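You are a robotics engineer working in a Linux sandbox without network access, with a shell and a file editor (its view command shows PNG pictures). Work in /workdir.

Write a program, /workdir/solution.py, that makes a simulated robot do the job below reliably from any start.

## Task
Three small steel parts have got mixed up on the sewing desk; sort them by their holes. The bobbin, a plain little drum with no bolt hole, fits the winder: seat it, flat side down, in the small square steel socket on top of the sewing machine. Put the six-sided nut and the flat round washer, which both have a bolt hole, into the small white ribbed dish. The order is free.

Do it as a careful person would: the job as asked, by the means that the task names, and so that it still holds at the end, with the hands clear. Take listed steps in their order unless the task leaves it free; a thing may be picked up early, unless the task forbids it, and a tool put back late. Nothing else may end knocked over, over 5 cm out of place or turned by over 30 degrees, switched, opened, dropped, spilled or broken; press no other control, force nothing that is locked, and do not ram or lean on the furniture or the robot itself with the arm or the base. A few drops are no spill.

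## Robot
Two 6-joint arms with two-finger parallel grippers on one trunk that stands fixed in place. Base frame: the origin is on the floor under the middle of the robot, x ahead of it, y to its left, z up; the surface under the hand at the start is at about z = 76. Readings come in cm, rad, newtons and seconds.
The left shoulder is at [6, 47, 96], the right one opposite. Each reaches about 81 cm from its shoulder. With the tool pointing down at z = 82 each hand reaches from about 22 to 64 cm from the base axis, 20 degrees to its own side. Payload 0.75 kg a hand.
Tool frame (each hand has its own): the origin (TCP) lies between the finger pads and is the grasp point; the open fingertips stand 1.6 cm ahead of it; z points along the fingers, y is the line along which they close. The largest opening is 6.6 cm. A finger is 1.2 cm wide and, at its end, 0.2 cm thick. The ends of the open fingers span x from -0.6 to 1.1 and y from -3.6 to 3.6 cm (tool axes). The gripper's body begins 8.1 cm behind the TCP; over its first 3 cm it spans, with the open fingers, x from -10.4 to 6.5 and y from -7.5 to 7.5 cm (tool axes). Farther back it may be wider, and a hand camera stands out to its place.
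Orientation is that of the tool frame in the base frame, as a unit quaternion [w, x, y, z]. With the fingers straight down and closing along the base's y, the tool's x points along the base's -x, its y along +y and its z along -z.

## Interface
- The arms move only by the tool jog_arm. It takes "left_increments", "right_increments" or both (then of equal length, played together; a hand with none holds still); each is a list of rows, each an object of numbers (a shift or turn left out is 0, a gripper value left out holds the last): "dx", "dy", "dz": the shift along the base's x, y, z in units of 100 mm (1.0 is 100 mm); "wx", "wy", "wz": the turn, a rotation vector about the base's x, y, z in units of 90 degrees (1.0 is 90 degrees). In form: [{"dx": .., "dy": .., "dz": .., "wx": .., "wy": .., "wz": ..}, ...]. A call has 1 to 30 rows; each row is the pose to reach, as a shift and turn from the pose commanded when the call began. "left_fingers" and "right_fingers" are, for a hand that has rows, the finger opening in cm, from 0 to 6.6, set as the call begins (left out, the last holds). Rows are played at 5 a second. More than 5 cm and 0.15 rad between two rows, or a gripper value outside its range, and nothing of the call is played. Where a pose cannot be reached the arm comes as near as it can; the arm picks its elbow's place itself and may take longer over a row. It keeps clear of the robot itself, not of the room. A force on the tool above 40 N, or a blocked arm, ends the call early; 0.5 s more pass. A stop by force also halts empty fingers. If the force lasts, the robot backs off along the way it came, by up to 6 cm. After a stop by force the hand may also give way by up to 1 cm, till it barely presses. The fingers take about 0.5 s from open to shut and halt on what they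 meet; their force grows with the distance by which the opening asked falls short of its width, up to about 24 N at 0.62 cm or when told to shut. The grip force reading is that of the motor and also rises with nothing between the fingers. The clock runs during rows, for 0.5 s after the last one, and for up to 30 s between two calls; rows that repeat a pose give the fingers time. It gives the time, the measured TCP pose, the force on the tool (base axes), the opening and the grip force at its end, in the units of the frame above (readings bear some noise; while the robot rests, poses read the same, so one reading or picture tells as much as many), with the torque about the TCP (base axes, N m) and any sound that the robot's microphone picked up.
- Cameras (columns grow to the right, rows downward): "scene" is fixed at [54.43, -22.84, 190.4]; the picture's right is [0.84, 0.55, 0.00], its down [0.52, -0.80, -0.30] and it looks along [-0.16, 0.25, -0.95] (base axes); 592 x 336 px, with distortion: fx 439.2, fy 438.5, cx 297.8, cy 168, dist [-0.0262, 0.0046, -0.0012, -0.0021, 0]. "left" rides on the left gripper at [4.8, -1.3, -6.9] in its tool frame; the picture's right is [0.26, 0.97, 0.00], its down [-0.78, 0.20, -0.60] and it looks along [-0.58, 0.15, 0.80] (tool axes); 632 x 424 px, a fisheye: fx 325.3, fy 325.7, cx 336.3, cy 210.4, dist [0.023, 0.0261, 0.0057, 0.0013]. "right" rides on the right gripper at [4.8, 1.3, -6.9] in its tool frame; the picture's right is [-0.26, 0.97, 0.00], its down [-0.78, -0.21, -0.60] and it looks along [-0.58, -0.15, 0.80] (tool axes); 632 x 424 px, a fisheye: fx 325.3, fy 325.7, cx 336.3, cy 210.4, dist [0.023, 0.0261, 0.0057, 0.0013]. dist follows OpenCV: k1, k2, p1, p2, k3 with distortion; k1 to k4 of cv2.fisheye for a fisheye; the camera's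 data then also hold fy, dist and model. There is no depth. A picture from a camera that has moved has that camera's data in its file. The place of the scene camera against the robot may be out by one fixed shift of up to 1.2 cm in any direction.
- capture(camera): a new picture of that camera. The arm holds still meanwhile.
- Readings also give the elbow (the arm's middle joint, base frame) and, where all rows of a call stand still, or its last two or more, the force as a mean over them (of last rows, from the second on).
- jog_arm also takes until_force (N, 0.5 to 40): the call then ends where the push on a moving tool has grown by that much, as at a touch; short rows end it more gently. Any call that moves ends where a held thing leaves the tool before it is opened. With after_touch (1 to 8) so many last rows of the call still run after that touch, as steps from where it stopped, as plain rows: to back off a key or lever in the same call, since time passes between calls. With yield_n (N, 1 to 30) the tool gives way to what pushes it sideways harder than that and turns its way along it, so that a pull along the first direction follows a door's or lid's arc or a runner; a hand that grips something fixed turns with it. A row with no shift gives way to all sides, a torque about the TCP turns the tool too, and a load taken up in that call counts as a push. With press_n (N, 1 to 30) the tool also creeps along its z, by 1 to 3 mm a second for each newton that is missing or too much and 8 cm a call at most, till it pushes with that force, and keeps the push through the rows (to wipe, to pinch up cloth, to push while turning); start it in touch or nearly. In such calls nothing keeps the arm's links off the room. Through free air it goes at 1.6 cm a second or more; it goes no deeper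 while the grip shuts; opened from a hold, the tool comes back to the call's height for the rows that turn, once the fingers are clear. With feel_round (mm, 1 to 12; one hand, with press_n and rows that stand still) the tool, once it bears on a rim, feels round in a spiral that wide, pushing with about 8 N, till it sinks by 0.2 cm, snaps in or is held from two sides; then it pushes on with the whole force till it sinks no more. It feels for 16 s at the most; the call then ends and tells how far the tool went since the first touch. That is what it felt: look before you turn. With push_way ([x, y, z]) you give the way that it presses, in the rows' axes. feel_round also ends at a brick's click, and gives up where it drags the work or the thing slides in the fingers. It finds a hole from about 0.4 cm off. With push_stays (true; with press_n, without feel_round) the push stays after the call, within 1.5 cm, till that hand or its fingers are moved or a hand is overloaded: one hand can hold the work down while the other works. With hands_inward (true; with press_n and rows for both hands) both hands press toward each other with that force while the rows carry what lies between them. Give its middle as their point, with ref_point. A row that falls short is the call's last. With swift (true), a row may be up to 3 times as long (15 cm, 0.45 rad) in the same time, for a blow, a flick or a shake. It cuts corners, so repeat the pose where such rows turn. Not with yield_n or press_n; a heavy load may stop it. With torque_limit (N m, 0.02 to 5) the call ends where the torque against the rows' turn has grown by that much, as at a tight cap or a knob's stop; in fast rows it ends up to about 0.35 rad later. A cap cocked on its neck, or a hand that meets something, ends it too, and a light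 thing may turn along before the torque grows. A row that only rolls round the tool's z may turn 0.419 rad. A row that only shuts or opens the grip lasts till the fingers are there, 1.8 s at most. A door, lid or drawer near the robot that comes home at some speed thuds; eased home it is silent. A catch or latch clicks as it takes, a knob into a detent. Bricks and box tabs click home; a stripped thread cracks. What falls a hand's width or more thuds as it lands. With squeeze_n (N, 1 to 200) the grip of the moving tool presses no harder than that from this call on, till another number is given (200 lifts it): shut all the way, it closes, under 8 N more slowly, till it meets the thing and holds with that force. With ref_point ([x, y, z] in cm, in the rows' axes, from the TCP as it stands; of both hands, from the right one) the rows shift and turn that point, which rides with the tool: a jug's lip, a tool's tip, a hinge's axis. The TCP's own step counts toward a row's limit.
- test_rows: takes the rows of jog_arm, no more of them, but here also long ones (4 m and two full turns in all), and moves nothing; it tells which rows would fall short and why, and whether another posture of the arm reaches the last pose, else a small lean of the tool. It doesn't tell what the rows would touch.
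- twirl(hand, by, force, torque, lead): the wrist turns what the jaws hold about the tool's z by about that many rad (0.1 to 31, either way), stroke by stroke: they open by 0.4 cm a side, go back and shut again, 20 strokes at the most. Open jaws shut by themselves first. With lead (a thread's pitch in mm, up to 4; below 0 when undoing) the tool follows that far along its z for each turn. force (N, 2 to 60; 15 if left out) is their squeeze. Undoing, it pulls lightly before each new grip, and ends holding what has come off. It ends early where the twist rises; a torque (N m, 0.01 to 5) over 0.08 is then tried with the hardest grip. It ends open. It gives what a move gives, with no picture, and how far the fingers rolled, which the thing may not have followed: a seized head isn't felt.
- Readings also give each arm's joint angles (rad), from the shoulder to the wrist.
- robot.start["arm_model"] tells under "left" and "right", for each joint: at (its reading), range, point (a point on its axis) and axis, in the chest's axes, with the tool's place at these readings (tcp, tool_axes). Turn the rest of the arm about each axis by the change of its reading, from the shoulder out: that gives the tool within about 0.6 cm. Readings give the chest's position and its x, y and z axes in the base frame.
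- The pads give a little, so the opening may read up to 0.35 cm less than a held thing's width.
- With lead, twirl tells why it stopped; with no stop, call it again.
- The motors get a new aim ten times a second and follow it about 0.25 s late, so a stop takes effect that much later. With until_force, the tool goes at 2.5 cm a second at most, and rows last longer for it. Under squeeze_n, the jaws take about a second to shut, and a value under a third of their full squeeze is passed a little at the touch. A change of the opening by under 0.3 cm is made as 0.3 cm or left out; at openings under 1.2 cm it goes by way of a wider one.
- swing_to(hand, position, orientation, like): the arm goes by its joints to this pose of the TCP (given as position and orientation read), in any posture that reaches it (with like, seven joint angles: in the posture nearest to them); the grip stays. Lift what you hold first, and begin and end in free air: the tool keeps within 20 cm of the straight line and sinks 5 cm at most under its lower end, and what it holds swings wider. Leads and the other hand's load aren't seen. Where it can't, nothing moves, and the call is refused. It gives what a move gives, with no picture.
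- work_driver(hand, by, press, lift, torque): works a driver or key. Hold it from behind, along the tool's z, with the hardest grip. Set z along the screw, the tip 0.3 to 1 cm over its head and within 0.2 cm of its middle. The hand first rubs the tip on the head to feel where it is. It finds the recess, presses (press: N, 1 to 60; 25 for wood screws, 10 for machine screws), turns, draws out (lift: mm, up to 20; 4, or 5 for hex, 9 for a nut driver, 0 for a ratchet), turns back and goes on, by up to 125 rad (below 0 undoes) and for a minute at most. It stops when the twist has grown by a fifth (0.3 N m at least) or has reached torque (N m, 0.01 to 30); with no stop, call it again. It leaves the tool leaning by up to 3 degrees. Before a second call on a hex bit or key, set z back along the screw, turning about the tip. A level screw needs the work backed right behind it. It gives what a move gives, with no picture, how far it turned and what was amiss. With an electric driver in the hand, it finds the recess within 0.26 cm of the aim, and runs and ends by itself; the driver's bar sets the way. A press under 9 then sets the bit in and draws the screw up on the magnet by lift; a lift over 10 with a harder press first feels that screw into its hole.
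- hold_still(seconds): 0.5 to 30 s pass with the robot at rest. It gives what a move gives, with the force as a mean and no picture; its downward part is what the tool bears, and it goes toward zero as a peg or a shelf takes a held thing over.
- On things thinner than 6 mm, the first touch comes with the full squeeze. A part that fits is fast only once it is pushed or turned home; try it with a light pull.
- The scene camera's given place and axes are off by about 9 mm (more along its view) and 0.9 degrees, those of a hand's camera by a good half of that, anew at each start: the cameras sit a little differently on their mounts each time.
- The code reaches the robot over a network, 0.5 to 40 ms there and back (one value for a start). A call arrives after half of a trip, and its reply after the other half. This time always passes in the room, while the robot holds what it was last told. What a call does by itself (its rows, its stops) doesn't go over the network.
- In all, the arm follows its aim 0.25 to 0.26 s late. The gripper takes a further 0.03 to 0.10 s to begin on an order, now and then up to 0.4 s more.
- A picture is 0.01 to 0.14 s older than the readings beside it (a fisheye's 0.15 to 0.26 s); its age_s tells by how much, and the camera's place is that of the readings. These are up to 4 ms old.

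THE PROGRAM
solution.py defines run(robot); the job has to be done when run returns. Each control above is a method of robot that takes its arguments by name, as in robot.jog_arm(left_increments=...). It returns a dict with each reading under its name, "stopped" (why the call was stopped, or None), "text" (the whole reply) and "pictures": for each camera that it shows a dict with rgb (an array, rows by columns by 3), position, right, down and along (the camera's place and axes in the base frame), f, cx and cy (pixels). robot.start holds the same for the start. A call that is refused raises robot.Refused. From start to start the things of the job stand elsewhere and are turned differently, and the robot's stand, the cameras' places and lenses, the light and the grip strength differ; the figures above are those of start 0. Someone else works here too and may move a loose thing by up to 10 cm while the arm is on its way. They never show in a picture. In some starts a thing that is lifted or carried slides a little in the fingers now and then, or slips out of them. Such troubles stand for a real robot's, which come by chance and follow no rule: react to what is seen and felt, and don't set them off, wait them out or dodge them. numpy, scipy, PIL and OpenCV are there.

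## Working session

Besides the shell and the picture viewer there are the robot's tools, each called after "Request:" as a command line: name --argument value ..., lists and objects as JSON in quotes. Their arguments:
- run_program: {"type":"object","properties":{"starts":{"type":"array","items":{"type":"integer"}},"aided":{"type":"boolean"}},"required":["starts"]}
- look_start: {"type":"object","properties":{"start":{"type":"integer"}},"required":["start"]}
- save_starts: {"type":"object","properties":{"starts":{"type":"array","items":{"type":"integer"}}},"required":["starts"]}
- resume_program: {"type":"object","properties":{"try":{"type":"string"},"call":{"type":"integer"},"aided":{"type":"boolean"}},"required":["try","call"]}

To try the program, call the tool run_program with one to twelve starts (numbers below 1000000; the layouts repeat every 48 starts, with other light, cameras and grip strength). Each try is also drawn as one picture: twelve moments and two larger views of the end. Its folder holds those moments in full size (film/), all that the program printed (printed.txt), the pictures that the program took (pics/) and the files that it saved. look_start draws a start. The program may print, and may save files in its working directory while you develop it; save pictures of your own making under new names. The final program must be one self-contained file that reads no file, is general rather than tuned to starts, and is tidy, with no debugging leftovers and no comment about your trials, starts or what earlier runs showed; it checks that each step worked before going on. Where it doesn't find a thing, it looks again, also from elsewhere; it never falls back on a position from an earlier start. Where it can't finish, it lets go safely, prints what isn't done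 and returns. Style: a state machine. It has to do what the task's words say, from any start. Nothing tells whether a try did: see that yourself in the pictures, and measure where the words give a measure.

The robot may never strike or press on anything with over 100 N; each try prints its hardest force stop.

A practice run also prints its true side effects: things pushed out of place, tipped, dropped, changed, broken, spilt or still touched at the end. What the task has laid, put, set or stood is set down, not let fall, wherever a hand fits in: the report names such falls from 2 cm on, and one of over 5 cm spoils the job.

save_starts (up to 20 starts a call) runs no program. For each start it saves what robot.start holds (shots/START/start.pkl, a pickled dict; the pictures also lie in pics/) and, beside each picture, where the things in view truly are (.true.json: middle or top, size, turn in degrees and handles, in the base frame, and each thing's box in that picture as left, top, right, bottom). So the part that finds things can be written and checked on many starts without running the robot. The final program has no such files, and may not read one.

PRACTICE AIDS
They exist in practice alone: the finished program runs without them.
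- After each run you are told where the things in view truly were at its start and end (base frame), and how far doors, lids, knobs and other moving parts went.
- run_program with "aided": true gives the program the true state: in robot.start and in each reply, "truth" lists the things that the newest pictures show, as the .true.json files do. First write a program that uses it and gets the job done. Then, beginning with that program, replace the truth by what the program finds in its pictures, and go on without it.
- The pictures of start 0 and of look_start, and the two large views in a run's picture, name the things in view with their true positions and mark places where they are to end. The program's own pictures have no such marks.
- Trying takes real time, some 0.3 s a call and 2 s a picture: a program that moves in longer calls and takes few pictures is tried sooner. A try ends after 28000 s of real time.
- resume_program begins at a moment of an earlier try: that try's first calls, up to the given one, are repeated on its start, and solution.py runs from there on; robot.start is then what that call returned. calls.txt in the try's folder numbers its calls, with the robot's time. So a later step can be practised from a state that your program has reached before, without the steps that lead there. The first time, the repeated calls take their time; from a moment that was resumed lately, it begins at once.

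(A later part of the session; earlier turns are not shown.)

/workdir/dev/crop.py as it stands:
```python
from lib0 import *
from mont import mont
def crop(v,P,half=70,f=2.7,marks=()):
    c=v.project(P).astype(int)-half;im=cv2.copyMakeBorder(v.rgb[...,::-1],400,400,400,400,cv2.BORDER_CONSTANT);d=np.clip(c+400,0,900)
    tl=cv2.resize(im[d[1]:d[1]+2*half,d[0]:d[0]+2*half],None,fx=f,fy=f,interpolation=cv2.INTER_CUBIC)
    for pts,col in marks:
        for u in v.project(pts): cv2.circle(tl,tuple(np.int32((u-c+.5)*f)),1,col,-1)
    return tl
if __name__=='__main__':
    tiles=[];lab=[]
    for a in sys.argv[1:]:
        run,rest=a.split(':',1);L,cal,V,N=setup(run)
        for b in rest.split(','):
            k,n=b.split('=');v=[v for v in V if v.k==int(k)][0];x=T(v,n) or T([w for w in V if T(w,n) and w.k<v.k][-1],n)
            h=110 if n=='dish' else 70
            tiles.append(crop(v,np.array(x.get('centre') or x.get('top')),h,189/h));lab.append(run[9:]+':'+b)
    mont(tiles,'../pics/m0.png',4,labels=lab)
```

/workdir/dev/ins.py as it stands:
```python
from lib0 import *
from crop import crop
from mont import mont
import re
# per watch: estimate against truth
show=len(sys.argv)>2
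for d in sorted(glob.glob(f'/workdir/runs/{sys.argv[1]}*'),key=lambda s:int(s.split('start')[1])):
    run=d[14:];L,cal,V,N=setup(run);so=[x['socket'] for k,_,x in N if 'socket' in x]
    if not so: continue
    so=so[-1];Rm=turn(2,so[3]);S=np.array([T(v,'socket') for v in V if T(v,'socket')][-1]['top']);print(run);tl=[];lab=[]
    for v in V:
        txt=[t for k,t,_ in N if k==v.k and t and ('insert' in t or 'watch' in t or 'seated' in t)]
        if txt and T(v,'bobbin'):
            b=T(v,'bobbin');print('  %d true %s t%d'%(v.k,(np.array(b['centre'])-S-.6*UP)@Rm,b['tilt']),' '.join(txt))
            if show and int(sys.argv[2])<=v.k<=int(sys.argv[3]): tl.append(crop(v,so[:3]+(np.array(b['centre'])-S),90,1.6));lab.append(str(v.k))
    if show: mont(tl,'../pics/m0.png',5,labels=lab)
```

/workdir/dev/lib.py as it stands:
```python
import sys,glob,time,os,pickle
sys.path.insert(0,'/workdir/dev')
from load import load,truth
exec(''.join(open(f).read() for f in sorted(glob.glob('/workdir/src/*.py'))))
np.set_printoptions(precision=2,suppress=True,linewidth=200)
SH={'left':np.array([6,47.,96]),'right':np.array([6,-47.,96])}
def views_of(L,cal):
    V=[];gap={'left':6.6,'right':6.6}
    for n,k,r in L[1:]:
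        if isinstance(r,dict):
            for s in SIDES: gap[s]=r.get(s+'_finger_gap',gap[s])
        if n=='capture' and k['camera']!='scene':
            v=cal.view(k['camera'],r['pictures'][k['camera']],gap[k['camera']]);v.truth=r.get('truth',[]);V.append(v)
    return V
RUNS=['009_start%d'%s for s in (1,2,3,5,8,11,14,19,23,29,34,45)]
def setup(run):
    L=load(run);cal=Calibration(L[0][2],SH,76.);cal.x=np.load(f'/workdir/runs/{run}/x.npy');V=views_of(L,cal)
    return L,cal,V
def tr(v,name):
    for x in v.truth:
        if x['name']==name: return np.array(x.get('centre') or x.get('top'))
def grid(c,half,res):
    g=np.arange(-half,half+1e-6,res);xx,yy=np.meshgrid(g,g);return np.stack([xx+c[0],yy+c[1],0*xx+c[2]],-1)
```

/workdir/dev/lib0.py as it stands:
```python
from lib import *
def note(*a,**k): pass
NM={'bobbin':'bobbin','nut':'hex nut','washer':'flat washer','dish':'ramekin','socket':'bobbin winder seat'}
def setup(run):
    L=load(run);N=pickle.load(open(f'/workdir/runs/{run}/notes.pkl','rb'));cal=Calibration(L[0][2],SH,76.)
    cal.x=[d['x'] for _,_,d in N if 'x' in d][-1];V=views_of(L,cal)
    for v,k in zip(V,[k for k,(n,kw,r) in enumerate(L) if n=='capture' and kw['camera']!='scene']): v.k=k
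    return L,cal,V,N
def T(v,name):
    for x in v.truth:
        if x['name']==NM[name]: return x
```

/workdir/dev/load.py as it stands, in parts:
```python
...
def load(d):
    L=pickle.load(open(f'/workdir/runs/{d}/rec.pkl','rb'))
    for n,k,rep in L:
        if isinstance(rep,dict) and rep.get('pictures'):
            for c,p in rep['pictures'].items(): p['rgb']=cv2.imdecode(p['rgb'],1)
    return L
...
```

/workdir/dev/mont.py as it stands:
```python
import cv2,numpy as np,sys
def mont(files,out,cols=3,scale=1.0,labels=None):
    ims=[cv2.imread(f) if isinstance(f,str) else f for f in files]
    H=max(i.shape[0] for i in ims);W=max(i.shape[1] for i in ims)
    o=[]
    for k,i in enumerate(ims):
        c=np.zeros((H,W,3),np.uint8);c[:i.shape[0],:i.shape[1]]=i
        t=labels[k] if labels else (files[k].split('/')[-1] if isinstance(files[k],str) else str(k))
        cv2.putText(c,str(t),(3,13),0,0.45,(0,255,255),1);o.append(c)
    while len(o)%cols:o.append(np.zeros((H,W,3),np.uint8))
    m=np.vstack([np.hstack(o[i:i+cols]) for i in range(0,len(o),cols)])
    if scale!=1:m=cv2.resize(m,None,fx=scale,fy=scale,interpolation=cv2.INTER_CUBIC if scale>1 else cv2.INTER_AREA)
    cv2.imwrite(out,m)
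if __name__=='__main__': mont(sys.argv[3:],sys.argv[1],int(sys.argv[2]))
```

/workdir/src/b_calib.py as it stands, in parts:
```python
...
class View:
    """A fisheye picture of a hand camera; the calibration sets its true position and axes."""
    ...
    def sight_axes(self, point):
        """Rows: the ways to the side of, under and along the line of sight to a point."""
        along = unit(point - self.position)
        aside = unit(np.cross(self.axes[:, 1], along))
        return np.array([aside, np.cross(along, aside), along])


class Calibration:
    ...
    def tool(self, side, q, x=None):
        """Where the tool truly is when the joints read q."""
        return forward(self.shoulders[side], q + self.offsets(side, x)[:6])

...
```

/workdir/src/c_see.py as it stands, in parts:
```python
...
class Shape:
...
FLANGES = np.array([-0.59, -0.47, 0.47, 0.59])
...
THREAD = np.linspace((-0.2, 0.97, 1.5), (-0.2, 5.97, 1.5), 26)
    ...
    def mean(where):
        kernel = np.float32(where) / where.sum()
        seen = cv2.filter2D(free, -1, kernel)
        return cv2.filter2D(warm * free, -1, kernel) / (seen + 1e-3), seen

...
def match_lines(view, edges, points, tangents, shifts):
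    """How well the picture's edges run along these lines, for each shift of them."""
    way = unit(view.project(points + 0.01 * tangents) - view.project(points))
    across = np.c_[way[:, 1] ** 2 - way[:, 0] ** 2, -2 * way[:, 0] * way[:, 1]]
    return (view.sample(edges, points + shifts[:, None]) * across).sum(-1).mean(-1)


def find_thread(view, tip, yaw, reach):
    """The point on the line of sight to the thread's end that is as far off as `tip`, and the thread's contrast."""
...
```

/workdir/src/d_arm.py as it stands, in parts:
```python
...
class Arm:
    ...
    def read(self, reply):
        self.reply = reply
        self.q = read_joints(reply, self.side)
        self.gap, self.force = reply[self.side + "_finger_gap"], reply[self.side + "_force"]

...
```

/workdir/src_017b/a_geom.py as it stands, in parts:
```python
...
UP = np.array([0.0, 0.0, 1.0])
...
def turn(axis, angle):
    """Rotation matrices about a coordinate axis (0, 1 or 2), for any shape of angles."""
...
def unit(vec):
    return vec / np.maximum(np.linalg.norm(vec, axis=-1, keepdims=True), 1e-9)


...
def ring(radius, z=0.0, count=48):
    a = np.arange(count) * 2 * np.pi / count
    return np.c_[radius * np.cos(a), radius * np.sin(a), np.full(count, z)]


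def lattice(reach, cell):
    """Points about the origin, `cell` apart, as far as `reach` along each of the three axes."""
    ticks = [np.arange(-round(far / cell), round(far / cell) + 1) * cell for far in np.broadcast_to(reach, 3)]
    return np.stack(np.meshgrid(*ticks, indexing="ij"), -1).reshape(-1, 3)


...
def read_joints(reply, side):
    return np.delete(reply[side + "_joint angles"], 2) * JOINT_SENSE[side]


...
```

```bash
cd /workdir/dev; python3 ins.py 018_start16 | cut -c1-190;  python3 ins.py 018_start18 | cut -c1-190
```

```text
018_start16
  102 true [ 0.1 -0.1  2.4] t1   watch c0.09 [-0.08  0.31  0.05] s0.32 [-0.23  0.08  0.03]   insert [-0.03 -0.31  2.31] [ 0.07 -0.19] 0.00 0 F16
  104 true [ 0.2 -0.2  2.2] t1   watch c0.09 [-0.01 -0.22 -0.03] s0.40 [ 0.04  0.03 -0.  ]   insert [ 0.15 -0.12  2.07] [ 0.08 -0.26] 0.00 0 F10
  106 true [ 0.2 -0.3  1.8] t1   watch c0.08 [-0.   -0.11 -0.02] s0.47 [ 0.07 -0.01 -0.01]   insert [ 0.11 -0.18  1.58] [ 0.09 -0.26] 0.00 0 F8
  108 true [ 0.2 -0.3  1.2] t1   watch c0.11 [ 0.03 -0.03 -0.01] s0.51 [-0.03  0.04  0.  ]   insert [ 0.1  -0.11  1.05] [ 0.06 -0.19] 0.00 0 F11
  110 true [ 0.1 -0.3  1. ] t1   watch c0.12 [-0.03  0.01  0.01] s0.47 [0. 0. 0.]   insert [ 0.03 -0.17  0.78] [ 0.07 -0.2 ] 0.00 0 F10
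  112 true [ 0.1 -0.4  0.7] t1   watch c0.13 [ 0.04 -0.02 -0.01] s0.54 [ 0.07 -0.01 -0.01]   insert [ 0.08 -0.19  0.51] [ 0.06 -0.19] 0.13 0 F20
  114 true [ 0.1 -0.4  0.7] t1   watch c0.15 [-0.01  0.03  0.01] s0.53 [0. 0. 0.]   insert [ 0.1  -0.25  0.63] [ 0.06 -0.19] 0.26 0 F23
  116 true [ 0.1 -0.4  0.7] t1   watch c0.10 [-0.02 -0.    0.  ] s0.52 [-0.04 -0.03  0.  ]   insert [ 0.05 -0.28  0.61] [ 0.06 -0.19] 0.23 0 F24
  118 true [ 0.1 -0.4  0.7] t1   watch c0.12 [ 0.02  0.01 -0.  ] s0.51 [0. 0. 0.]   insert [ 0.02 -0.25  0.56] [ 0.06 -0.18] 0.17 0 F25
  120 true [ 0.  -0.3  0.7] t1   watch c0.09 [-0.01  0.01  0.  ] s0.54 [0. 0. 0.]   insert [-0.04 -0.21  0.6 ] [ 0.06 -0.18] 0.21 0 F23
  122 true [ 0.  -0.3  0.6] t4   watch c0.14 [0.   0.04 0.  ] s0.53 [-0.07  0.01  0.01]   insert [-0.14 -0.11  0.49] [ 0.06 -0.18] 0.50 0 F8
  124 true [-0.1 -0.2  0.6] t8   watch c0.14 [ 0.03 -0.06 -0.01] s0.61 [ 0.07 -0.01 -0.01]   insert [-0.15 -0.05  0.5 ] [ 0.06 -0.18] 0.91 1 F21
  126 true [-0.1 -0.2  0.6] t8   watch c0.15 [-0.01  0.01  0.  ] s0.56 [0. 0. 0.]   insert [-0.13 -0.06  0.39] [ 0.06 -0.18] 0.80 2 F7
  128 true [-0.1 -0.2  0.6] t8   watch c0.14 [-0.   -0.01 -0.  ] s0.56 [0. 0. 0.]   insert [-0.13 -0.05  0.39] [ 0.06 -0.18] 0.80 3 F8
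  130 true [-0.1 -0.2  0.6] t8   watch c0.16 [-0.    0.02  0.  ] s0.58 [-0.03  0.04  0.  ]   insert [-0.14 -0.04  0.46] [ 0.06 -0.18] 0.87 4 F19
  132 true [ 0.1 -0.3  0.6] t8   watch c0.14 [-0.01  0.    0.  ] s0.61 [0. 0. 0.]   insert [ 0.04 -0.11  0.48] [ 0.06 -0.18] 0.90 5 F21
  134 true [ 0.2 -0.3  0.6] t8   watch c0.16 [0.   0.01 0.  ] s0.58 [-0.03  0.04  0.  ]   insert [ 0.12 -0.15  0.46] [ 0.06 -0.18] 0.87 6 F22
  136 true [ 0.2 -0.3  0.6] t8   watch c0.16 [-0.01 -0.03 -0.  ] s0.59 [ 0.04  0.03 -0.  ]   insert [ 0.14 -0.13  0.47] [ 0.06 -0.18] 0.88 7 F20
  138 true [ 0.3 -0.4  0.6] t8   watch c0.14 [ 0.01 -0.   -0.  ] s0.57 [-0.06 -0.1   0.  ]   insert [ 0.16 -0.16  0.49] [ 0.06 -0.18] 0.90 8 F22
  140 true [ 0.3 -0.4  0.6] t8   watch c0.14 [-0.01  0.01  0.  ] s0.60 [ 0.04  0.03 -0.  ]   insert [ 0.19 -0.17  0.5 ] [ 0.06 -0.18] 0.91 9 F13
  142 true [ 0.3 -0.4  0.6] t8   watch c0.14 [ 0.01  0.01 -0.  ] s0.57 [0. 0. 0.]   insert [ 0.2  -0.16  0.42] [ 0.06 -0.18] 0.83 10 F22
  144 true [ 0.2 -0.2  0.4] t19   watch c0.14 [-0.02  0.03  0.01] s0.62 [-0.04 -0.03  0.  ]   insert [0.14 0.01 0.14] [ 0.06 -0.18] 0.56 11 F25
  155 true [ 0.3 -0.2  0.3] t21 seated [ 0.32 -0.04  0.21] [0.   0.37 0.93] 0.43
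  169 true [ 0.1 -0.3  2.6] t23   watch c0.06 [-0.1   0.24  0.04] s0.57 [-0.08 -0.05  0.01]   insert [-0.06 -0.25  2.42] [-0.14  0.38] 0.00 0 F21
  171 true [ 0.2 -0.3  2.1] t23   watch c0.08 [-0.08  0.13  0.03] s0.61 [-0.02 -0.07 -0.  ]   insert [ 0.12 -0.38  1.84] [-0.14  0.38] 0.00 0 F12
  173 true [0.1 0.1 1.3] t23   watch c0.03 [0.   0.2  0.03] s0.58 [0.01 0.07 0.  ]   insert [ 0.1  -0.04  1.18] [-0.13  0.38] 0.00 0 F20
  175 true [0.1 0.  1.1] t23   watch c0.03 [0.03 0.22 0.03] s0.59 [ 0.03 -0.04 -0.01]   insert [ 0.03 -0.13  0.84] [-0.12  0.38] 0.00 0 F26
  177 true [ 0.  -0.1  1.1] t23   watch c0.05 [-0.    0.12  0.02] s0.62 [0. 0. 0.]   insert [-0.06 -0.13  0.95] [-0.13  0.38] 0.10 0 F29
  179 true [-0.2 -0.1  1.2] t23   watch c0.06 [0.   0.16 0.02] s0.61 [ 0.04  0.03 -0.  ]   insert [-0.19 -0.13  1.02] [-0.12  0.39] 0.18 0 F32
  181 true [-0.2 -0.1  1.2] t23   watch c0.08 [0.01 0.14 0.02] s0.57 [-0.08 -0.05  0.01]   insert [-0.21 -0.16  1.11] [-0.15  0.45] 0.00 0 F32
  183 true [-0.5  0.1  1.2] t23   watch c0.06 [-0.05  0.16  0.03] s0.59 [ 0.02  0.07 -0.  ]   insert [-0.56  0.02  1.09] [-0.12  0.39] 0.00 0 F27
  185 true [-0.6  0.1  1.3] t23   watch c0.03 [-0.01  0.19  0.02] s0.58 [-0.02 -0.07  0.  ]   insert [-0.59 -0.01  1.13] [-0.14  0.45] 0.00 0 F12
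  187 true [-0.4  0.2  1.7] t24   watch c0.05 [0.06 0.23 0.02] s0.56 [0. 0. 0.]   insert [-0.47  0.13  1.44] [-0.11  0.4 ] 0.00 0 F19
  189 true [0.7 1.6 2. ] t24   watch c0.02 [ 0.23 -0.18 -0.04] s0.56 [0. 0. 0.]   insert [0.68 1.47 1.76] [-0.14  0.38] 0.00 0 F22
  191 true [0.2 0.8 2.1] t24   watch c0.00 [-0.06 -0.64 -0.03] s0.55 [ 0.01  0.07 -0.  ]   insert [0.1  0.66 2.01] [-0.16  0.44] 0.00 0 F22
  193 true [0.  0.4 2.1] t24   watch c0.03 [-0.    0.62  0.06] s0.56 [0. 0. 0.]   insert [-0.05  0.3   1.91] [-0.14  0.38] 0.00 0 F16
  195 true [0.2 0.2 2. ] t24   watch c0.04 [0.01 0.47 0.05] s0.59 [-0.01 -0.07 -0.  ]   insert [0.13 0.06 1.85] [-0.15  0.39] 0.00 0 F8
  197 true [0.1 0.2 1.5] t24   watch c0.03 [-0.01  0.2   0.02] s0.56 [0. 0. 0.]   insert [-0.01  0.05  1.32] [-0.14  0.39] 0.00 0 F14
  199 true [ 0.  -0.1  1. ] t24   watch c0.06 [0.01 0.04 0.  ] s0.57 [ 0.08  0.05 -0.01]   insert [-0.03 -0.2   0.83] [-0.14  0.39] 0.00 0 F21
  201 true [-0.1 -0.2  0.9] t24   watch c0.06 [-0.03 -0.08 -0.01] s0.61 [-0.07  0.02  0.01]   insert [-0.16 -0.25  0.67] [-0.14  0.4 ] 0.00 0 F31
  203 true [-0.1 -0.2  0.9] t25   watch c0.07 [-0.01 -0.04 -0.  ] s0.57 [ 0.04  0.03 -0.  ]   insert [-0.12 -0.23  0.74] [-0.14  0.4 ] 0.08 0 F32
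  205 true [-0.3 -0.1  0.6] t10   watch c0.07 [ 0.01 -0.15 -0.02] s0.57 [-0.04 -0.03  0.  ]   insert [-0.37 -0.06  0.4 ] [ 0.07 -0.18] 0.00 0 F27
  207 true [-0.3 -0.1  0.6] t9   watch c0.11 [ 0.01 -0.1  -0.01] s0.56 [-0.04 -0.03  0.  ]   insert [-0.41  0.04  0.37] [ 0.07 -0.18] 0.35 0 F25
  209 true [-0.3 -0.1  0.6] t9   watch c0.11 [-0.   -0.01 -0.  ] s0.57 [0. 0. 0.]   insert [-0.41  0.05  0.37] [ 0.07 -0.18] 0.72 1 F7
  211 true [ 0.  -0.1  0.5] t9   watch c0.17 [-0.    0.07  0.01] s0.60 [-0.03  0.04  0.  ]   insert [-0.06  0.02  0.35] [ 0.06 -0.18] 0.71 2 F21
  213 true [0.2 0.  0.5] t9   watch c0.16 [-0.02 -0.08 -0.01] s0.57 [-0.03  0.04  0.  ]   insert [0.07 0.19 0.33] [ 0.09 -0.25] 0.67 3 F21
  215 true [0.2 0.  0.5] t9   watch c0.16 [ 0.05  0.03 -0.01] s0.58 [ 0.05 -0.08 -0.01]   insert [0.12 0.1  0.29] [ 0.07 -0.19] 0.64 4 F26
  217 true [ 0.2 -0.1  0.5] t8   watch c0.17 [-0.   -0.05 -0.01] s0.60 [ 0.04  0.03 -0.  ]   insert [0.12 0.08 0.29] [ 0.08 -0.19] 0.64 5 F29
  219 true [ 0.2 -0.2  0.5] t8   watch c0.15 [ 0.02 -0.01 -0.01] s0.61 [-0.04 -0.03  0.  ]   insert [ 0.14 -0.02  0.32] [ 0.08 -0.19] 0.66 6 F32
  221 true [ 0.2 -0.2  0.5] t7   watch c0.14 [-0.01 -0.01  0.  ] s0.62 [-0.03  0.04  0.01]   insert [ 0.12 -0.01  0.28] [ 0.08 -0.2 ] 0.63 7 F34
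  232 true [ 0.3  0.  -0. ] t0 seated [ 0.17  0.13 -0.01] [0. 0. 1.] 0.50
018_start18
  104 true [ 0.  -0.4  2.2] t1   watch c0.13 [-0.12  0.12  0.02] s0.27 [-0.12 -0.09  0.02]   insert [-0.07 -0.37  2.24] [ 0.06 -0.13] 0.00 0 F27
  106 true [ 0.2 -0.5  2.2] t1   watch c0.15 [-0.02 -0.    0.  ] s0.22 [0. 0. 0.]   insert [ 0.17 -0.46  2.19] [ 0.02 -0.06] 0.00 0 F12
  108 true [ 0.1 -0.4  1.1] t1   watch c0.12 [ 0.04 -0.01 -0.01] s0.31 [0. 0. 0.]   insert [ 0.04 -0.31  1.22] [ 0.03 -0.06] 0.00 0 F17
  110 true [ 0.2 -0.2  0.5] t13   watch c0.15 [-0.02 -0.    0.  ] s0.53 [-0.07  0.01  0.01]   insert [ 0.09 -0.08  0.51] [ 0.07 -0.13] 0.00 0 F26
  112 true [ 0.2 -0.2  0.5] t13   watch c0.14 [-0.01 -0.01  0.  ] s0.53 [ 0.03 -0.04 -0.  ]   insert [ 0.13 -0.12  0.5 ] [ 0.04 -0.06] 0.00 0 F26
  114 true [ 0.2 -0.2  0.5] t14   watch c0.16 [ 0.04  0.02 -0.01] s0.57 [ 0.04  0.03 -0.01]   insert [ 0.12 -0.08  0.45] [ 0.03 -0.06] 0.00 0 F28
  116 true [ 0.2 -0.2  0.4] t18   watch c0.10 [-0.07 -0.03  0.01] s0.59 [-0.03  0.04  0.  ]   insert [0.1  0.02 0.44] [ 0.03 -0.06] 0.39 0 F25
  118 true [ 0.2 -0.2  0.4] t21   watch c0.09 [ 0.05  0.08 -0.01] s0.59 [0. 0. 0.]   insert [ 0.06 -0.03  0.34] [ 0.03 -0.06] 0.69 1 F25
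  120 true [ 0.2 -0.2  0.4] t22   watch c0.09 [ 0.01 -0.01 -0.  ] s0.57 [0. 0. 0.]   insert [ 0.04 -0.01  0.3 ] [ 0.03 -0.06] 0.64 2 F25
  122 true [ 0.2 -0.2  0.3] t22   watch c0.09 [ 0.01 -0.01 -0.  ] s0.57 [0. 0. 0.]   insert [ 0.03 -0.    0.3 ] [ 0.03 -0.06] 0.64 3 F21
  134 true [ 0.2 -0.1  0.3] t20 seated [ 0.22 -0.04  0.21] [0.   0.37 0.93] 0.50
  149 true [ 0.  -0.2  2.6] t22   watch c0.09 [-0.1   0.19  0.02] s0.58 [-0.14  0.02  0.01]   insert [-0.04 -0.31  2.46] [-0.17  0.37] 0.00 0 F25
  151 true [ 0.2 -0.2  1.9] t22   watch c0.08 [0. 0. 0.] s0.55 [-0.04 -0.03  0.01]   insert [ 0.11 -0.29  1.87] [-0.17  0.37] 0.00 0 F18
  153 true [0.1 0.  1. ] t21   watch c0.08 [-0.    0.12  0.01] s0.57 [ 0.04  0.03 -0.01]   insert [ 0.02 -0.08  0.9 ] [-0.16  0.36] 0.00 0 F29
  155 true [ 0.  -0.1  0.9] t21   watch c0.07 [-0.    0.04  0.  ] s0.59 [-0.05  0.15 -0.  ]   insert [-0.11 -0.    0.76] [ 0.07 -0.13] 0.00 0 F31
  157 true [ 0.  -0.1  0.9] t21   watch c0.06 [0.   0.03 0.  ] s0.58 [ 0.05 -0.15 -0.  ]   insert [-0.06 -0.15  0.76] [-0.13  0.31] 0.00 0 F10
  159 true [ 0.  -0.1  0.9] t21   watch c0.06 [0.   0.01 0.  ] s0.57 [-0.08  0.19  0.  ]   insert [-0.14  0.04  0.76] [ 0.1  -0.19] 0.00 0 F25
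  161 true [ 0.  -0.1  0.9] t21   watch c0.06 [0.   0.03 0.  ] s0.56 [ 0.08 -0.19 -0.01]   insert [-0.06 -0.15  0.76] [-0.13  0.31] 0.00 0 F9
  163 true [ 0.  -0.1  0.9] t21   watch c0.06 [-0.01 -0.02  0.  ] s0.57 [0. 0. 0.]   insert [-0.06 -0.15  0.76] [-0.16  0.37] 0.00 0 F27
  165 true [-0.1 -0.1  0.9] t21   watch c0.06 [-0.04  0.04  0.01] s0.57 [-0.08  0.19 -0.  ]   insert [-0.25 -0.    0.78] [ 0.07 -0.12] 0.02 0 F33
  167 true [-0.1 -0.1  0.9] t21   watch c0.07 [-0.04  0.03  0.01] s0.56 [ 0.05 -0.15 -0.  ]   insert [-0.2  -0.15  0.78] [-0.13  0.31] 0.02 0 F8
  169 true [-0.1 -0.1  0.9] t21   watch c0.06 [-0.03  0.08  0.01] s0.57 [-0.09  0.12  0.01]   insert [-0.25  0.01  0.8 ] [ 0.07 -0.12] 0.04 0 F8
  171 true [-0.1  0.   1.1] t21   watch c0.04 [-0.03  0.19  0.01] s0.59 [ 0.05 -0.15 -0.  ]   insert [-0.18 -0.08  1.03] [-0.13  0.32] 0.26 0 F15
  173 true [-0.1  0.   1.1] t21   watch c0.07 [-0.03  0.16  0.01] s0.58 [-0.04 -0.03  0.01]   insert [-0.18 -0.06  1.03] [-0.13  0.32] 0.00 0 F7
  175 true [0.  0.  1.2] t22   watch c0.06 [0.01 0.21 0.01] s0.55 [ 0.04  0.03 -0.01]   insert [-0.07 -0.02  1.07] [-0.16  0.38] 0.00 0 F17
  177 true [0.1 0.  1.1] t22   watch c0.05 [0.   0.2  0.01] s0.59 [ 0.03 -0.04 -0.  ]   insert [ 0.06 -0.07  0.91] [-0.16  0.38] 0.00 0 F29
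  179 true [0.1 0.  1.1] t22   watch c0.06 [-0.04  0.16  0.01] s0.59 [-0.12  0.16  0.  ]   insert [-0.08  0.07  0.86] [ 0.06 -0.11] 0.00 0 F36
  181 true [0.1 0.  1.1] t22   watch c0.05 [-0.03  0.15  0.01] s0.58 [ 0.12 -0.16 -0.01]   insert [ 0.02 -0.08  0.84] [-0.16  0.39] 0.00 0 F10
  183 true [0.1 0.  1.1] t22   watch c0.06 [-0.04  0.16  0.01] s0.56 [-0.08  0.19 -0.  ]   insert [-0.08  0.13  0.87] [ 0.06 -0.11] 0.04 0 F36
  185 true [0.1 0.  1. ] t22   watch c0.06 [-0.04  0.18  0.01] s0.57 [0. 0. 0.]   insert [-0.1   0.1   0.89] [ 0.06 -0.11] 0.05 0 F15
  187 true [0.1 0.  1.1] t22   watch c0.05 [-0.03  0.15  0.01] s0.56 [0. 0. 0.]   insert [-0.07  0.08  0.96] [ 0.06 -0.11] 0.16 0 F10
  189 true [0.1 0.  1.1] t22   watch c0.06 [-0.03  0.15  0.01] s0.56 [ 0.08 -0.19 -0.  ]   insert [-0.01 -0.06  0.94] [-0.17  0.39] 0.25 0 F18
  191 true [0.1 0.  1.1] t22   watch c0.08 [-0.03  0.15  0.01] s0.56 [0. 0. 0.]   insert [-0.01 -0.06  0.94] [-0.17  0.39] 0.34 0 F7
  193 true [0.1 0.  1. ] t22   watch c0.05 [-0.    0.17  0.  ] s0.60 [-0.05  0.15 -0.  ]   insert [-0.07  0.07  0.85] [ 0.06 -0.11] 0.33 0 F34
  195 true [0.1 0.  1. ] t22   watch c0.05 [-0.    0.12  0.  ] s0.59 [-0.03  0.04  0.  ]   insert [-0.06  0.1   0.86] [ 0.06 -0.11] 0.35 0 F17
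  197 true [0.1 0.  1. ] t22   watch c0.05 [-0.    0.16  0.  ] s0.59 [ 0.03 -0.04 -0.  ]   insert [-0.07  0.07  0.85] [ 0.06 -0.11] 0.35 0 F4
  199 true [0.1 0.  1.1] t22   watch c0.07 [-0.02  0.18  0.01] s0.56 [ 0.09 -0.12 -0.  ]   insert [ 0.04 -0.05  0.97] [-0.17  0.39] 0.47 0 F22
  201 true [0.1 0.  1.1] t22   watch c0.07 [-0.03  0.19  0.01] s0.57 [-0.04 -0.03  0.01]   insert [-0.   -0.08  0.97] [-0.17  0.39] 0.47 0 F6
  203 true [0.1 0.  1. ] t22   watch c0.07 [-0.02  0.12  0.01] s0.60 [-0.07  0.26 -0.01]   insert [-0.07  0.1   0.91] [ 0.06 -0.11] 0.42 0 F31
  205 true [0.1 0.  1. ] t22   watch c0.06 [-0.02  0.12  0.01] s0.54 [ 0.03 -0.04 -0.  ]   insert [-0.07  0.08  0.89] [ 0.06 -0.11] 0.47 0 F15
  207 true [0.1 0.  1. ] t22   watch c0.06 [-0.02  0.15  0.01] s0.56 [0. 0. 0.]   insert [-0.07  0.08  0.89] [ 0.03 -0.04] 0.51 0 F6
  209 true [0.1 0.  1. ] t22   watch c0.06 [-0.01  0.14  0.01] s0.57 [-0.01 -0.07  0.  ]   insert [-0.04  0.07  0.87] [ 0.06 -0.11] 0.53 0 F21
  211 true [0.1 0.  1.1] t22   watch c0.07 [-0.03  0.14  0.01] s0.57 [ 0.01  0.07 -0.01]   insert [-0.04  0.08  0.93] [ 0.06 -0.11] 0.61 1 F21
  213 true [0.3 0.1 1.2] t22   watch c0.08 [-0.01  0.18  0.01] s0.56 [ 0.08 -0.19 -0.  ]   insert [ 0.2 -0.2  1.1] [-0.18  0.38] 0.79 2 F26
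  215 true [0.3 0.  1.2] t22   watch c0.08 [-0.   -0.01 -0.  ] s0.57 [0. 0. 0.]   insert [ 0.21 -0.2   1.04] [-0.18  0.38] 0.73 3 F19
  217 true [0.2 0.3 0.3] t20   watch c0.05 [0.01 0.18 0.  ] s0.57 [-0.01 -0.07  0.  ]   insert [0.15 0.   0.15] [-0.17  0.37] 0.00 3 F22
  219 true [0.1 0.3 0.3] t21   watch c0.04 [-0.    0.19  0.  ] s0.55 [0. 0. 0.]   insert [-0.    0.    0.14] [-0.17  0.38] 0.14 3 F32
  221 true [-0.1  0.3  0.3] t21   watch c0.05 [-0.01  0.2   0.01] s0.56 [-0.04 -0.03  0.01]   insert [-0.17  0.    0.16] [-0.17  0.38] 0.29 3 F32
  223 true [-0.1  0.3  0.3] t21   watch c0.02 [-0.01  0.19  0.  ] s0.60 [ 0.04  0.03 -0.01]   insert [-0.16  0.04  0.23] [-0.18  0.38] 0.53 3 F33
  225 true [-0.1  0.3  0.3] t21   watch c0.03 [-0.01  0.11  0.  ] s0.59 [0. 0. 0.]   insert [-0.21  0.05  0.12] [-0.18  0.39] 0.65 4 F33
  227 true [-0.2  0.3  0.3] t21   watch c0.07 [-0.    0.19  0.  ] s0.57 [0. 0. 0.]   insert [-0.21  0.05  0.12] [-0.18  0.39] 0.65 5 F13
  229 true [-0.2  0.3  0.3] t21   watch c0.07 [-0.01  0.18  0.  ] s0.53 [ 0.03 -0.04 -0.  ]   insert [-0.28 -0.01  0.11] [-0.18  0.39] 0.63 6 F13
  231 true [-0.2  0.3  0.4] t21   watch c0.05 [-0.01  0.2   0.  ] s0.58 [-0.03  0.04  0.  ]   insert [-0.28  0.07  0.22] [-0.17  0.39] 0.74 7 F24
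  233 true [-0.2  0.3  0.4] t21   watch c0.06 [-0.    0.21  0.  ] s0.56 [0. 0. 0.]   insert [-0.26  0.02  0.19] [-0.17  0.38] 0.72 8 F28
  235 true [-0.2  0.3  0.4] t21   watch c0.07 [-0.02  0.2   0.  ] s0.57 [ 0.01  0.07 -0.01]   insert [-0.3   0.08  0.2 ] [-0.14  0.33] 0.74 9 F27
  237 true [-0.2  0.3  0.4] t21   watch c0.04 [0.01 0.21 0.  ] s0.55 [ 0.03 -0.04 -0.  ]   insert [-0.23  0.07  0.11] [-0.16  0.39] 0.64 10 F28
  251 true [-0.1  0.2 -0. ] t0 seated [-0.21  0.31 -0.11] [0. 0. 1.] 0.42
```

```bash
cd /workdir/dev; cat crop.py; cat > t36.py <<'E'
from lib0 import *
from crop import crop
from mont import mont
tl=[];lab=[]
for run,ks in (('018_start16',(102,106,108,112,124,144)),('018_start18',(104,108,110,122,149,155)),('018_start23',None),('018_start40',None)):
    L,cal,V,N=setup(run);so=[x['socket'] for k,_,x in N if 'socket' in x][-1];S=np.array([T(v,'socket') for v in V if T(v,'socket')][-1]['top'])
    if ks is None: ks=[k for k,t,_ in N if t and 'insert' in t][-6:]
    for v in V:
        if v.k in ks:
            b=T(v,'bobbin');tl.append(crop(v,so[:3]+(np.array(b['centre'])-S),70,2.0));lab.append('%s:%d t%d'%(run[9:],v.k,b['tilt']))
            print(run,v.k,unit(v.position-so[:3]-1.5*UP)@turn(2,so[3]))
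mont(tl,'../pics/m0.png',6,labels=lab)
E
python3 t36.py; python3 ins.py 018_start23 | cut -c1-190;  python3 ins.py 018_start40 | cut -c1-190
```

```text
from lib0 import *
from mont import mont
def crop(v,P,half=70,f=2.7,marks=()):
    c=v.project(P).astype(int)-half;im=cv2.copyMakeBorder(v.rgb[...,::-1],400,400,400,400,cv2.BORDER_CONSTANT);d=np.clip(c+400,0,900)
    tl=cv2.resize(im[d[1]:d[1]+2*half,d[0]:d[0]+2*half],None,fx=f,fy=f,interpolation=cv2.INTER_CUBIC)
    for pts,col in marks:
        for u in v.project(pts): cv2.circle(tl,tuple(np.int32((u-c+.5)*f)),1,col,-1)
    return tl
if __name__=='__main__':
    tiles=[];lab=[]
    for a in sys.argv[1:]:
        run,rest=a.split(':',1);L,cal,V,N=setup(run)
        for b in rest.split(','):
            k,n=b.split('=');v=[v for v in V if v.k==int(k)][0];x=T(v,n) or T([w for w in V if T(w,n) and w.k<v.k][-1],n)
            h=110 if n=='dish' else 70
            tiles.append(crop(v,np.array(x.get('centre') or x.get('top')),h,189/h));lab.append(run[9:]+':'+b)
    mont(tiles,'../pics/m0.png',4,labels=lab)
018_start16 102 [ 0.1  -0.03  0.99]
018_start16 106 [ 0.11 -0.05  0.99]
018_start16 108 [ 0.12 -0.05  0.99]
018_start16 112 [ 0.12 -0.06  0.99]
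018_start16 124 [ 0.1  -0.03  0.99]
018_start16 144 [ 0.13 -0.02  0.99]
018_start18 104 [0.08 0.04 1.  ]
018_start18 108 [0.1  0.05 0.99]
018_start18 110 [0.12 0.07 0.99]
018_start18 122 [0.11 0.09 0.99]
018_start18 149 [0.09 0.04 0.99]
018_start18 155 [0.12 0.05 0.99]
018_start23 110 [ 0.12 -0.04  0.99]
018_start23 112 [ 0.13 -0.04  0.99]
018_start23 114 [ 0.14 -0.04  0.99]
018_start23 116 [ 0.15 -0.04  0.99]
018_start23 118 [ 0.16 -0.04  0.99]
018_start23 120 [ 0.16 -0.05  0.99]
018_start40 104 [0.1  0.15 0.98]
018_start40 106 [0.11 0.17 0.98]
018_start40 108 [0.11 0.18 0.98]
018_start40 110 [0.11 0.19 0.98]
018_start40 112 [0.12 0.19 0.97]
018_start40 114 [0.12 0.2  0.97]
018_start23
  108 true [-0.1 -0.2  2.2] t1   watch c0.13 [-0.02  0.36  0.05] s0.38 [-0.07  0.01  0.01]   insert [-0.15 -0.31  2.14] [ 0.07 -0.2 ] 0.00 0 F14
  110 true [ 0.1 -0.3  2.2] t1   watch c0.14 [ 0.02 -0.18 -0.03] s0.36 [ 0.05 -0.08 -0.01]   insert [ 0.11 -0.35  2.14] [ 0.01 -0.07] 0.00 0 F8
  112 true [ 0.1 -0.2  1.7] t1   watch c0.13 [-0.    0.02  0.  ] s0.41 [-0.08  0.13  0.01]   insert [ 0.02 -0.22  1.71] [ 0.06 -0.2 ] 0.00 0 F12
  114 true [ 0.1 -0.2  1.2] t1   watch c0.13 [ 0.01 -0.05 -0.01] s0.46 [ 0.08  0.05 -0.01]   insert [ 0.07 -0.11  1.18] [ 0.06 -0.2 ] 0.00 0 F12
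  116 true [ 0.1 -0.2  0.5] t1   watch c0.15 [-0.   -0.05 -0.01] s0.50 [-0.04 -0.03  0.  ]   insert [ 0.04 -0.06  0.55] [ 0.07 -0.2 ] 0.00 0 F13
  118 true [ 0.1 -0.2  0.1] t1   watch c0.17 [-0.01  0.01  0.  ] s0.52 [ 0.04  0.03 -0.  ]   insert [ 0.06 -0.04  0.12] [ 0.07 -0.2 ] 0.00 0 F14
  120 true [ 0.1 -0.3 -0. ] t0   watch c0.15 [ 0.03 -0.03 -0.01] s0.49 [ 0.09 -0.24 -0.02]   insert [ 0.1  -0.27 -0.01] [-0.03  0.06] 0.00 0 F17
  131 true [ 0.1 -0.3 -0. ] t0 seated [ 0.05 -0.2   0.  ] [0. 0. 1.] 0.52
018_start40
  104 true [ 0.14 -0.14  2.5 ] t0   watch c0.25 [-0.1   0.02  0.01] s0.39 [ 0.05  0.05 -0.02]   insert [ 0.08 -0.15  2.28] [ 0.02 -0.07] 0.00 0 F8
  106 true [ 0.14 -0.    2.1 ] t0   watch c0.23 [ 0.01  0.03 -0.  ] s0.39 [ 0.05 -0.   -0.01]   insert [ 0.11 -0.06  1.91] [ 0.01 -0.07] 0.00 0 F8
  108 true [ 0.14 -0.14  1.6 ] t0   watch c0.24 [-0.   -0.03  0.  ] s0.37 [-0.05  0.    0.01]   insert [ 0.04 -0.11  1.34] [ 0.02 -0.07] 0.00 0 F8
  110 true [ 0.07 -0.07  1.1 ] t0   watch c0.26 [-0.01  0.02 -0.  ] s0.40 [0. 0. 0.]   insert [ 0.04 -0.09  0.93] [ 0.02 -0.07] 0.00 0 F9
  112 true [ 0.07 -0.07  0.6 ] t0   watch c0.27 [ 0.02 -0.03 -0.  ] s0.43 [0. 0. 0.]   insert [-0.   -0.14  0.4 ] [ 0.02 -0.06] 0.00 0 F8
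  114 true [ 0.14 -0.14  0.3 ] t0   watch c0.29 [-0.   -0.02  0.  ] s0.41 [-0.05  0.    0.01]   insert [-0.03 -0.12  0.04] [0.   0.01] 0.04 0 F9
  124 true [ 0.07 -0.07 -0.  ] t0 seated [-0.19  0.03  0.01] [0. 0. 1.] 0.46
```

View /workdir/pics/m0.png

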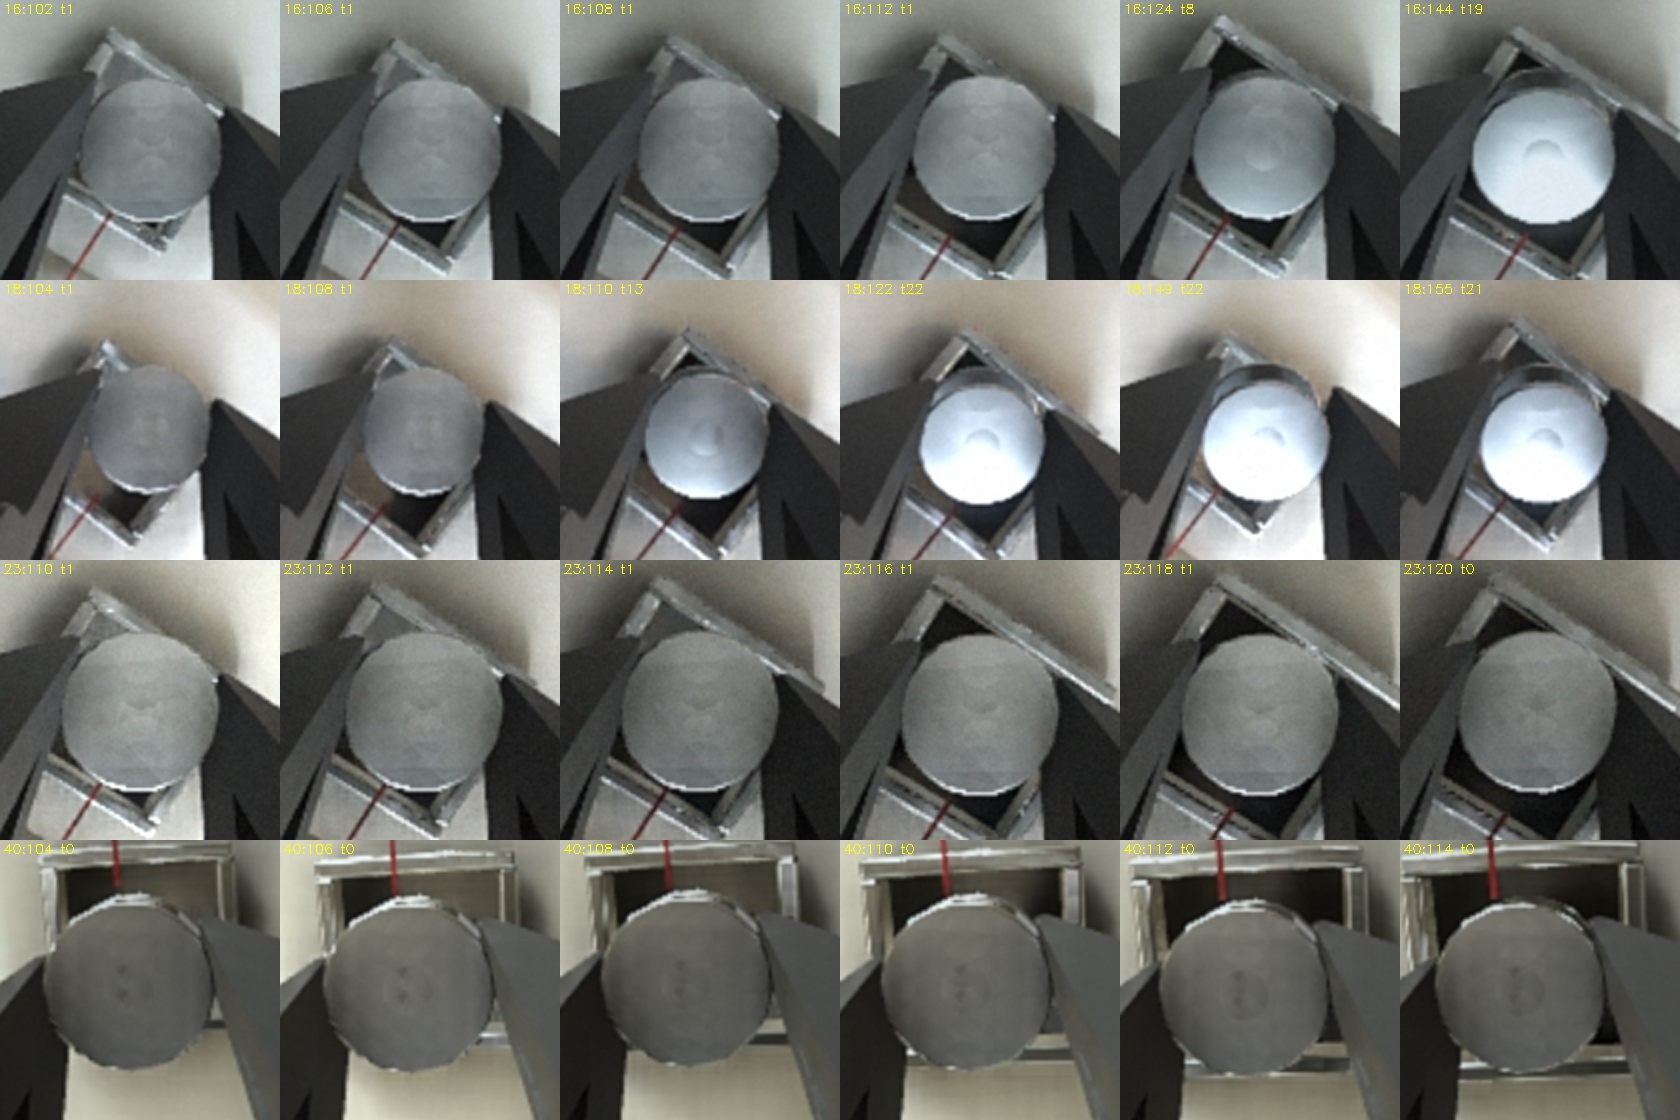

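```bash
cd /workdir/dev; cat > mkins.py <<'E'
from lib0 import *
D=[]
for d in sorted(sum([glob.glob(f'/workdir/runs/{p}_start*') for p in sys.argv[1:]],[])):
    run=d[14:]
    if '== seat' not in open(d+'/notes.txt').read(): continue
    L,cal,V,N=setup(run);k0,so0=[(k,x['socket']) for k,_,x in N if 'socket' in x][-1]
    S=np.array([T(v,'socket') for v in V if T(v,'socket')][-1]['top']);H=[(k,x['held']) for k,_,x in N if 'held' in x and k>k0]
    for (k1,held),k2 in zip(H,[k for k,_ in H[1:]]+[9999]):
        r=L[k1-(L[k1][0]=='capture')][2];side='left' if r.get('left_finger_gap',6)<2.3 else 'right';up=cal.tool(side,read_joints(r,side))[1][2];W=[];last=None
        for v in V:
            if k2>v.k>k1 and v.gap<2.3 and T(v,'bobbin') and 102.5<T(v,'bobbin')['centre'][2]<105.6:
                true=np.array(T(v,'bobbin')['centre'])-S
                if len(W)>9 and np.abs(true-last).max()<.15: continue
                last=true;W.append((dict(v.__dict__),*cal.tool(v.side,v.q),true,T(v,'bobbin')['tilt']))
        if W: D.append((run,so0,held+.6*up,up,W[:16]))
pickle.dump(D,open('/tmp/ins.pkl','wb'));print(len(D),sum(len(x[4]) for x in D))
E
python3 mkins.py 016 017 018
cat > t37.py <<'E'
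from lib0 import *
D=pickle.load(open('/tmp/ins.pkl','rb'))
def mk(d):
    v=View.__new__(View);v.__dict__.update(d);return v
DD=[]
for run,so0,held,up,W in D:
    so=so0.copy();Rm=turn(2,so[3]);w=[]
    for d,tcp,ax,true,tilt in W:
        v=mk(d);X=so[:3]+Rm@THREAD[0];tip,c=find_thread(v,X,so[3],0.5 if true[2]>2.1 else 0.12)
        if c>.08: so[:3]+=tip-X
        v.strong_edges;del v.__dict__['redness'];del v.__dict__['rgb'];del d['rgb'];d['free']=v.free=None
        w.append((v,tcp,ax,so[:3].copy(),true,tilt))
    DD.append((run,Rm,held,up,w,unit(v.position-so[:3])[2]>.95))
def lines(eye,pole,hide):
    frame = Rotation.align_vectors([pole], [UP])[0].as_matrix()
    points, eye = np.vstack([ring(1.02, z, 32) for z in FLANGES]), eye @ frame
    shares = (FLANGES[:, None] - points[:, 2]) / (eye[2] - points[:, 2])
    crossings = (points + shares[..., None] * (eye - points))[..., :2]
    points = points[~((shares > 0) & (np.linalg.norm(crossings, axis=2) < hide)).any(0)]
    return points @ frame.T, np.cross(UP, points) @ frame.T
def fit(v,m,poles,reach,hide,base,wt,wp,prev):
    g=lattice(reach,.05);sh=g@v.sight_axes(m);S=[]
    for p in poles:
        P,t=lines(v.position-m,p,hide);S.append((match_lines(v,v.strong_edges,m+P,t,sh)-base)*len(P)/70-wt*np.linalg.norm(p[:2])-wp*np.linalg.norm(p-prev))
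    S=np.array(S)-(g**2)@[.15,.15,0];a,b=np.unravel_index(S.argmax(),S.shape);return m+sh[b],poles[a],S.max()
for par in eval(sys.argv[1]):
    R={True:([],[],[]),False:([],[],[])};SC=[]
    for run,Rm,held,up,W,above in DD:
        e=[];prev=None
        for v,tcp,ax,so,true,tilt in W:
            m,p,sc=fit(v,tcp+ax@held,ax@turn(1,np.radians(np.arange(-28,29,4)))@up,(.2,.4,0),*par[:3],par[3]*(prev is not None),ax@(up if prev is None else prev));held=(m-tcp)@ax;prev=p@ax;SC.append(sc)
            te=np.degrees(np.arccos(p[2]))*(np.sign((p@Rm)[1]) if tilt>5 else 1)-tilt
            R[above][1 if tilt<5 else 2].append(abs(te))
            if tilt<5 and true[2]<2.3: e.append((true-m+so)@Rm)
        if e: R[above][0].append(np.mean(e,0))
    print(par,'score',np.percentile(SC,[0,5,50]))
    for k,(E,a,b) in R.items():
        E=np.array(E);a=np.array(a);b=np.array(b);print('   ','above' if k else 'side ',len(E),'mean',E.mean(0),'std',E.std(0),'max',np.abs(E).max(0),'upright bad %d/%d tilted bad %d/%d'%((a>6).sum(),len(a),(b>7).sum(),len(b)),flush=True)
E
time python3 t37.py "[(1.01,.1,0,0),(1.05,.1,0,0),(1.08,.1,0,0),(1.05,.05,0,0),(1.01,.1,.2,0),(1.05,.1,.1,0),(1.05,.05,.05,.05),(1.08,.05,.05,.05)]"
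```

```text
29 218
(1.01, 0.1, 0, 0) score [0.18 0.26 0.42]
    above 7 mean [ 0.06 -0.05  0.06] std [0.03 0.06 0.11] max [0.12 0.16 0.18] upright bad 21/39 tilted bad 19/66
    side  15 mean [ 0.01 -0.03 -0.03] std [0.08 0.12 0.09] max [0.17 0.24 0.22] upright bad 0/90 tilted bad 0/23
(1.05, 0.1, 0, 0) score [0.12 0.22 0.34]
    above 7 mean [ 0.07 -0.07  0.06] std [0.03 0.11 0.11] max [0.1  0.31 0.18] upright bad 23/39 tilted bad 6/66
    side  15 mean [ 0.01 -0.03 -0.03] std [0.08 0.12 0.09] max [0.17 0.24 0.22] upright bad 0/90 tilted bad 0/23
(1.08, 0.1, 0, 0) score [0.11 0.21 0.33]
    above 7 mean [ 0.05 -0.03  0.06] std [0.04 0.06 0.11] max [0.1  0.15 0.18] upright bad 16/39 tilted bad 1/66
    side  15 mean [ 0.01 -0.03 -0.03] std [0.08 0.12 0.09] max [0.16 0.24 0.22] upright bad 0/90 tilted bad 0/23
(1.05, 0.05, 0, 0) score [0.15 0.25 0.4 ]
    above 7 mean [ 0.07 -0.06  0.06] std [0.02 0.13 0.11] max [0.1  0.34 0.18] upright bad 25/39 tilted bad 6/66
    side  15 mean [ 0.01 -0.03 -0.03] std [0.08 0.12 0.09] max [0.17 0.24 0.22] upright bad 0/90 tilted bad 0/23
(1.01, 0.1, 0.2, 0) score [0.12 0.25 0.42]
    above 7 mean [ 0.06 -0.06  0.06] std [0.03 0.06 0.11] max [0.12 0.16 0.19] upright bad 19/39 tilted bad 36/66
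    side  15 mean [ 0.01 -0.03 -0.03] std [0.08 0.12 0.09] max [0.18 0.24 0.22] upright bad 0/90 tilted bad 0/23
(1.05, 0.1, 0.1, 0) score [0.12 0.21 0.33]
    above 7 mean [ 0.06 -0.04  0.06] std [0.03 0.06 0.11] max [0.1  0.16 0.19] upright bad 17/39 tilted bad 3/66
    side  15 mean [ 0.01 -0.03 -0.03] std [0.08 0.12 0.09] max [0.18 0.24 0.22] upright bad 0/90 tilted bad 0/23
(1.05, 0.05, 0.05, 0.05) score [0.15 0.25 0.39]
    above 7 mean [ 0.06 -0.06  0.06] std [0.03 0.08 0.11] max [0.1  0.22 0.19] upright bad 23/39 tilted bad 8/66
    side  15 mean [ 0.01 -0.03 -0.03] std [0.08 0.12 0.09] max [0.17 0.24 0.22] upright bad 0/90 tilted bad 0/23
(1.08, 0.05, 0.05, 0.05) score [0.13 0.23 0.36]
    above 7 mean [ 0.05 -0.05  0.06] std [0.04 0.06 0.11] max [0.1  0.13 0.19] upright bad 13/39 tilted bad 5/66
    side  15 mean [ 0.01 -0.03 -0.03] std [0.08 0.12 0.09] max [0.16 0.24 0.22] upright bad 0/90 tilted bad 0/23
real	0m38.719s
user	0m37.182s
sys	0m0.317s
```

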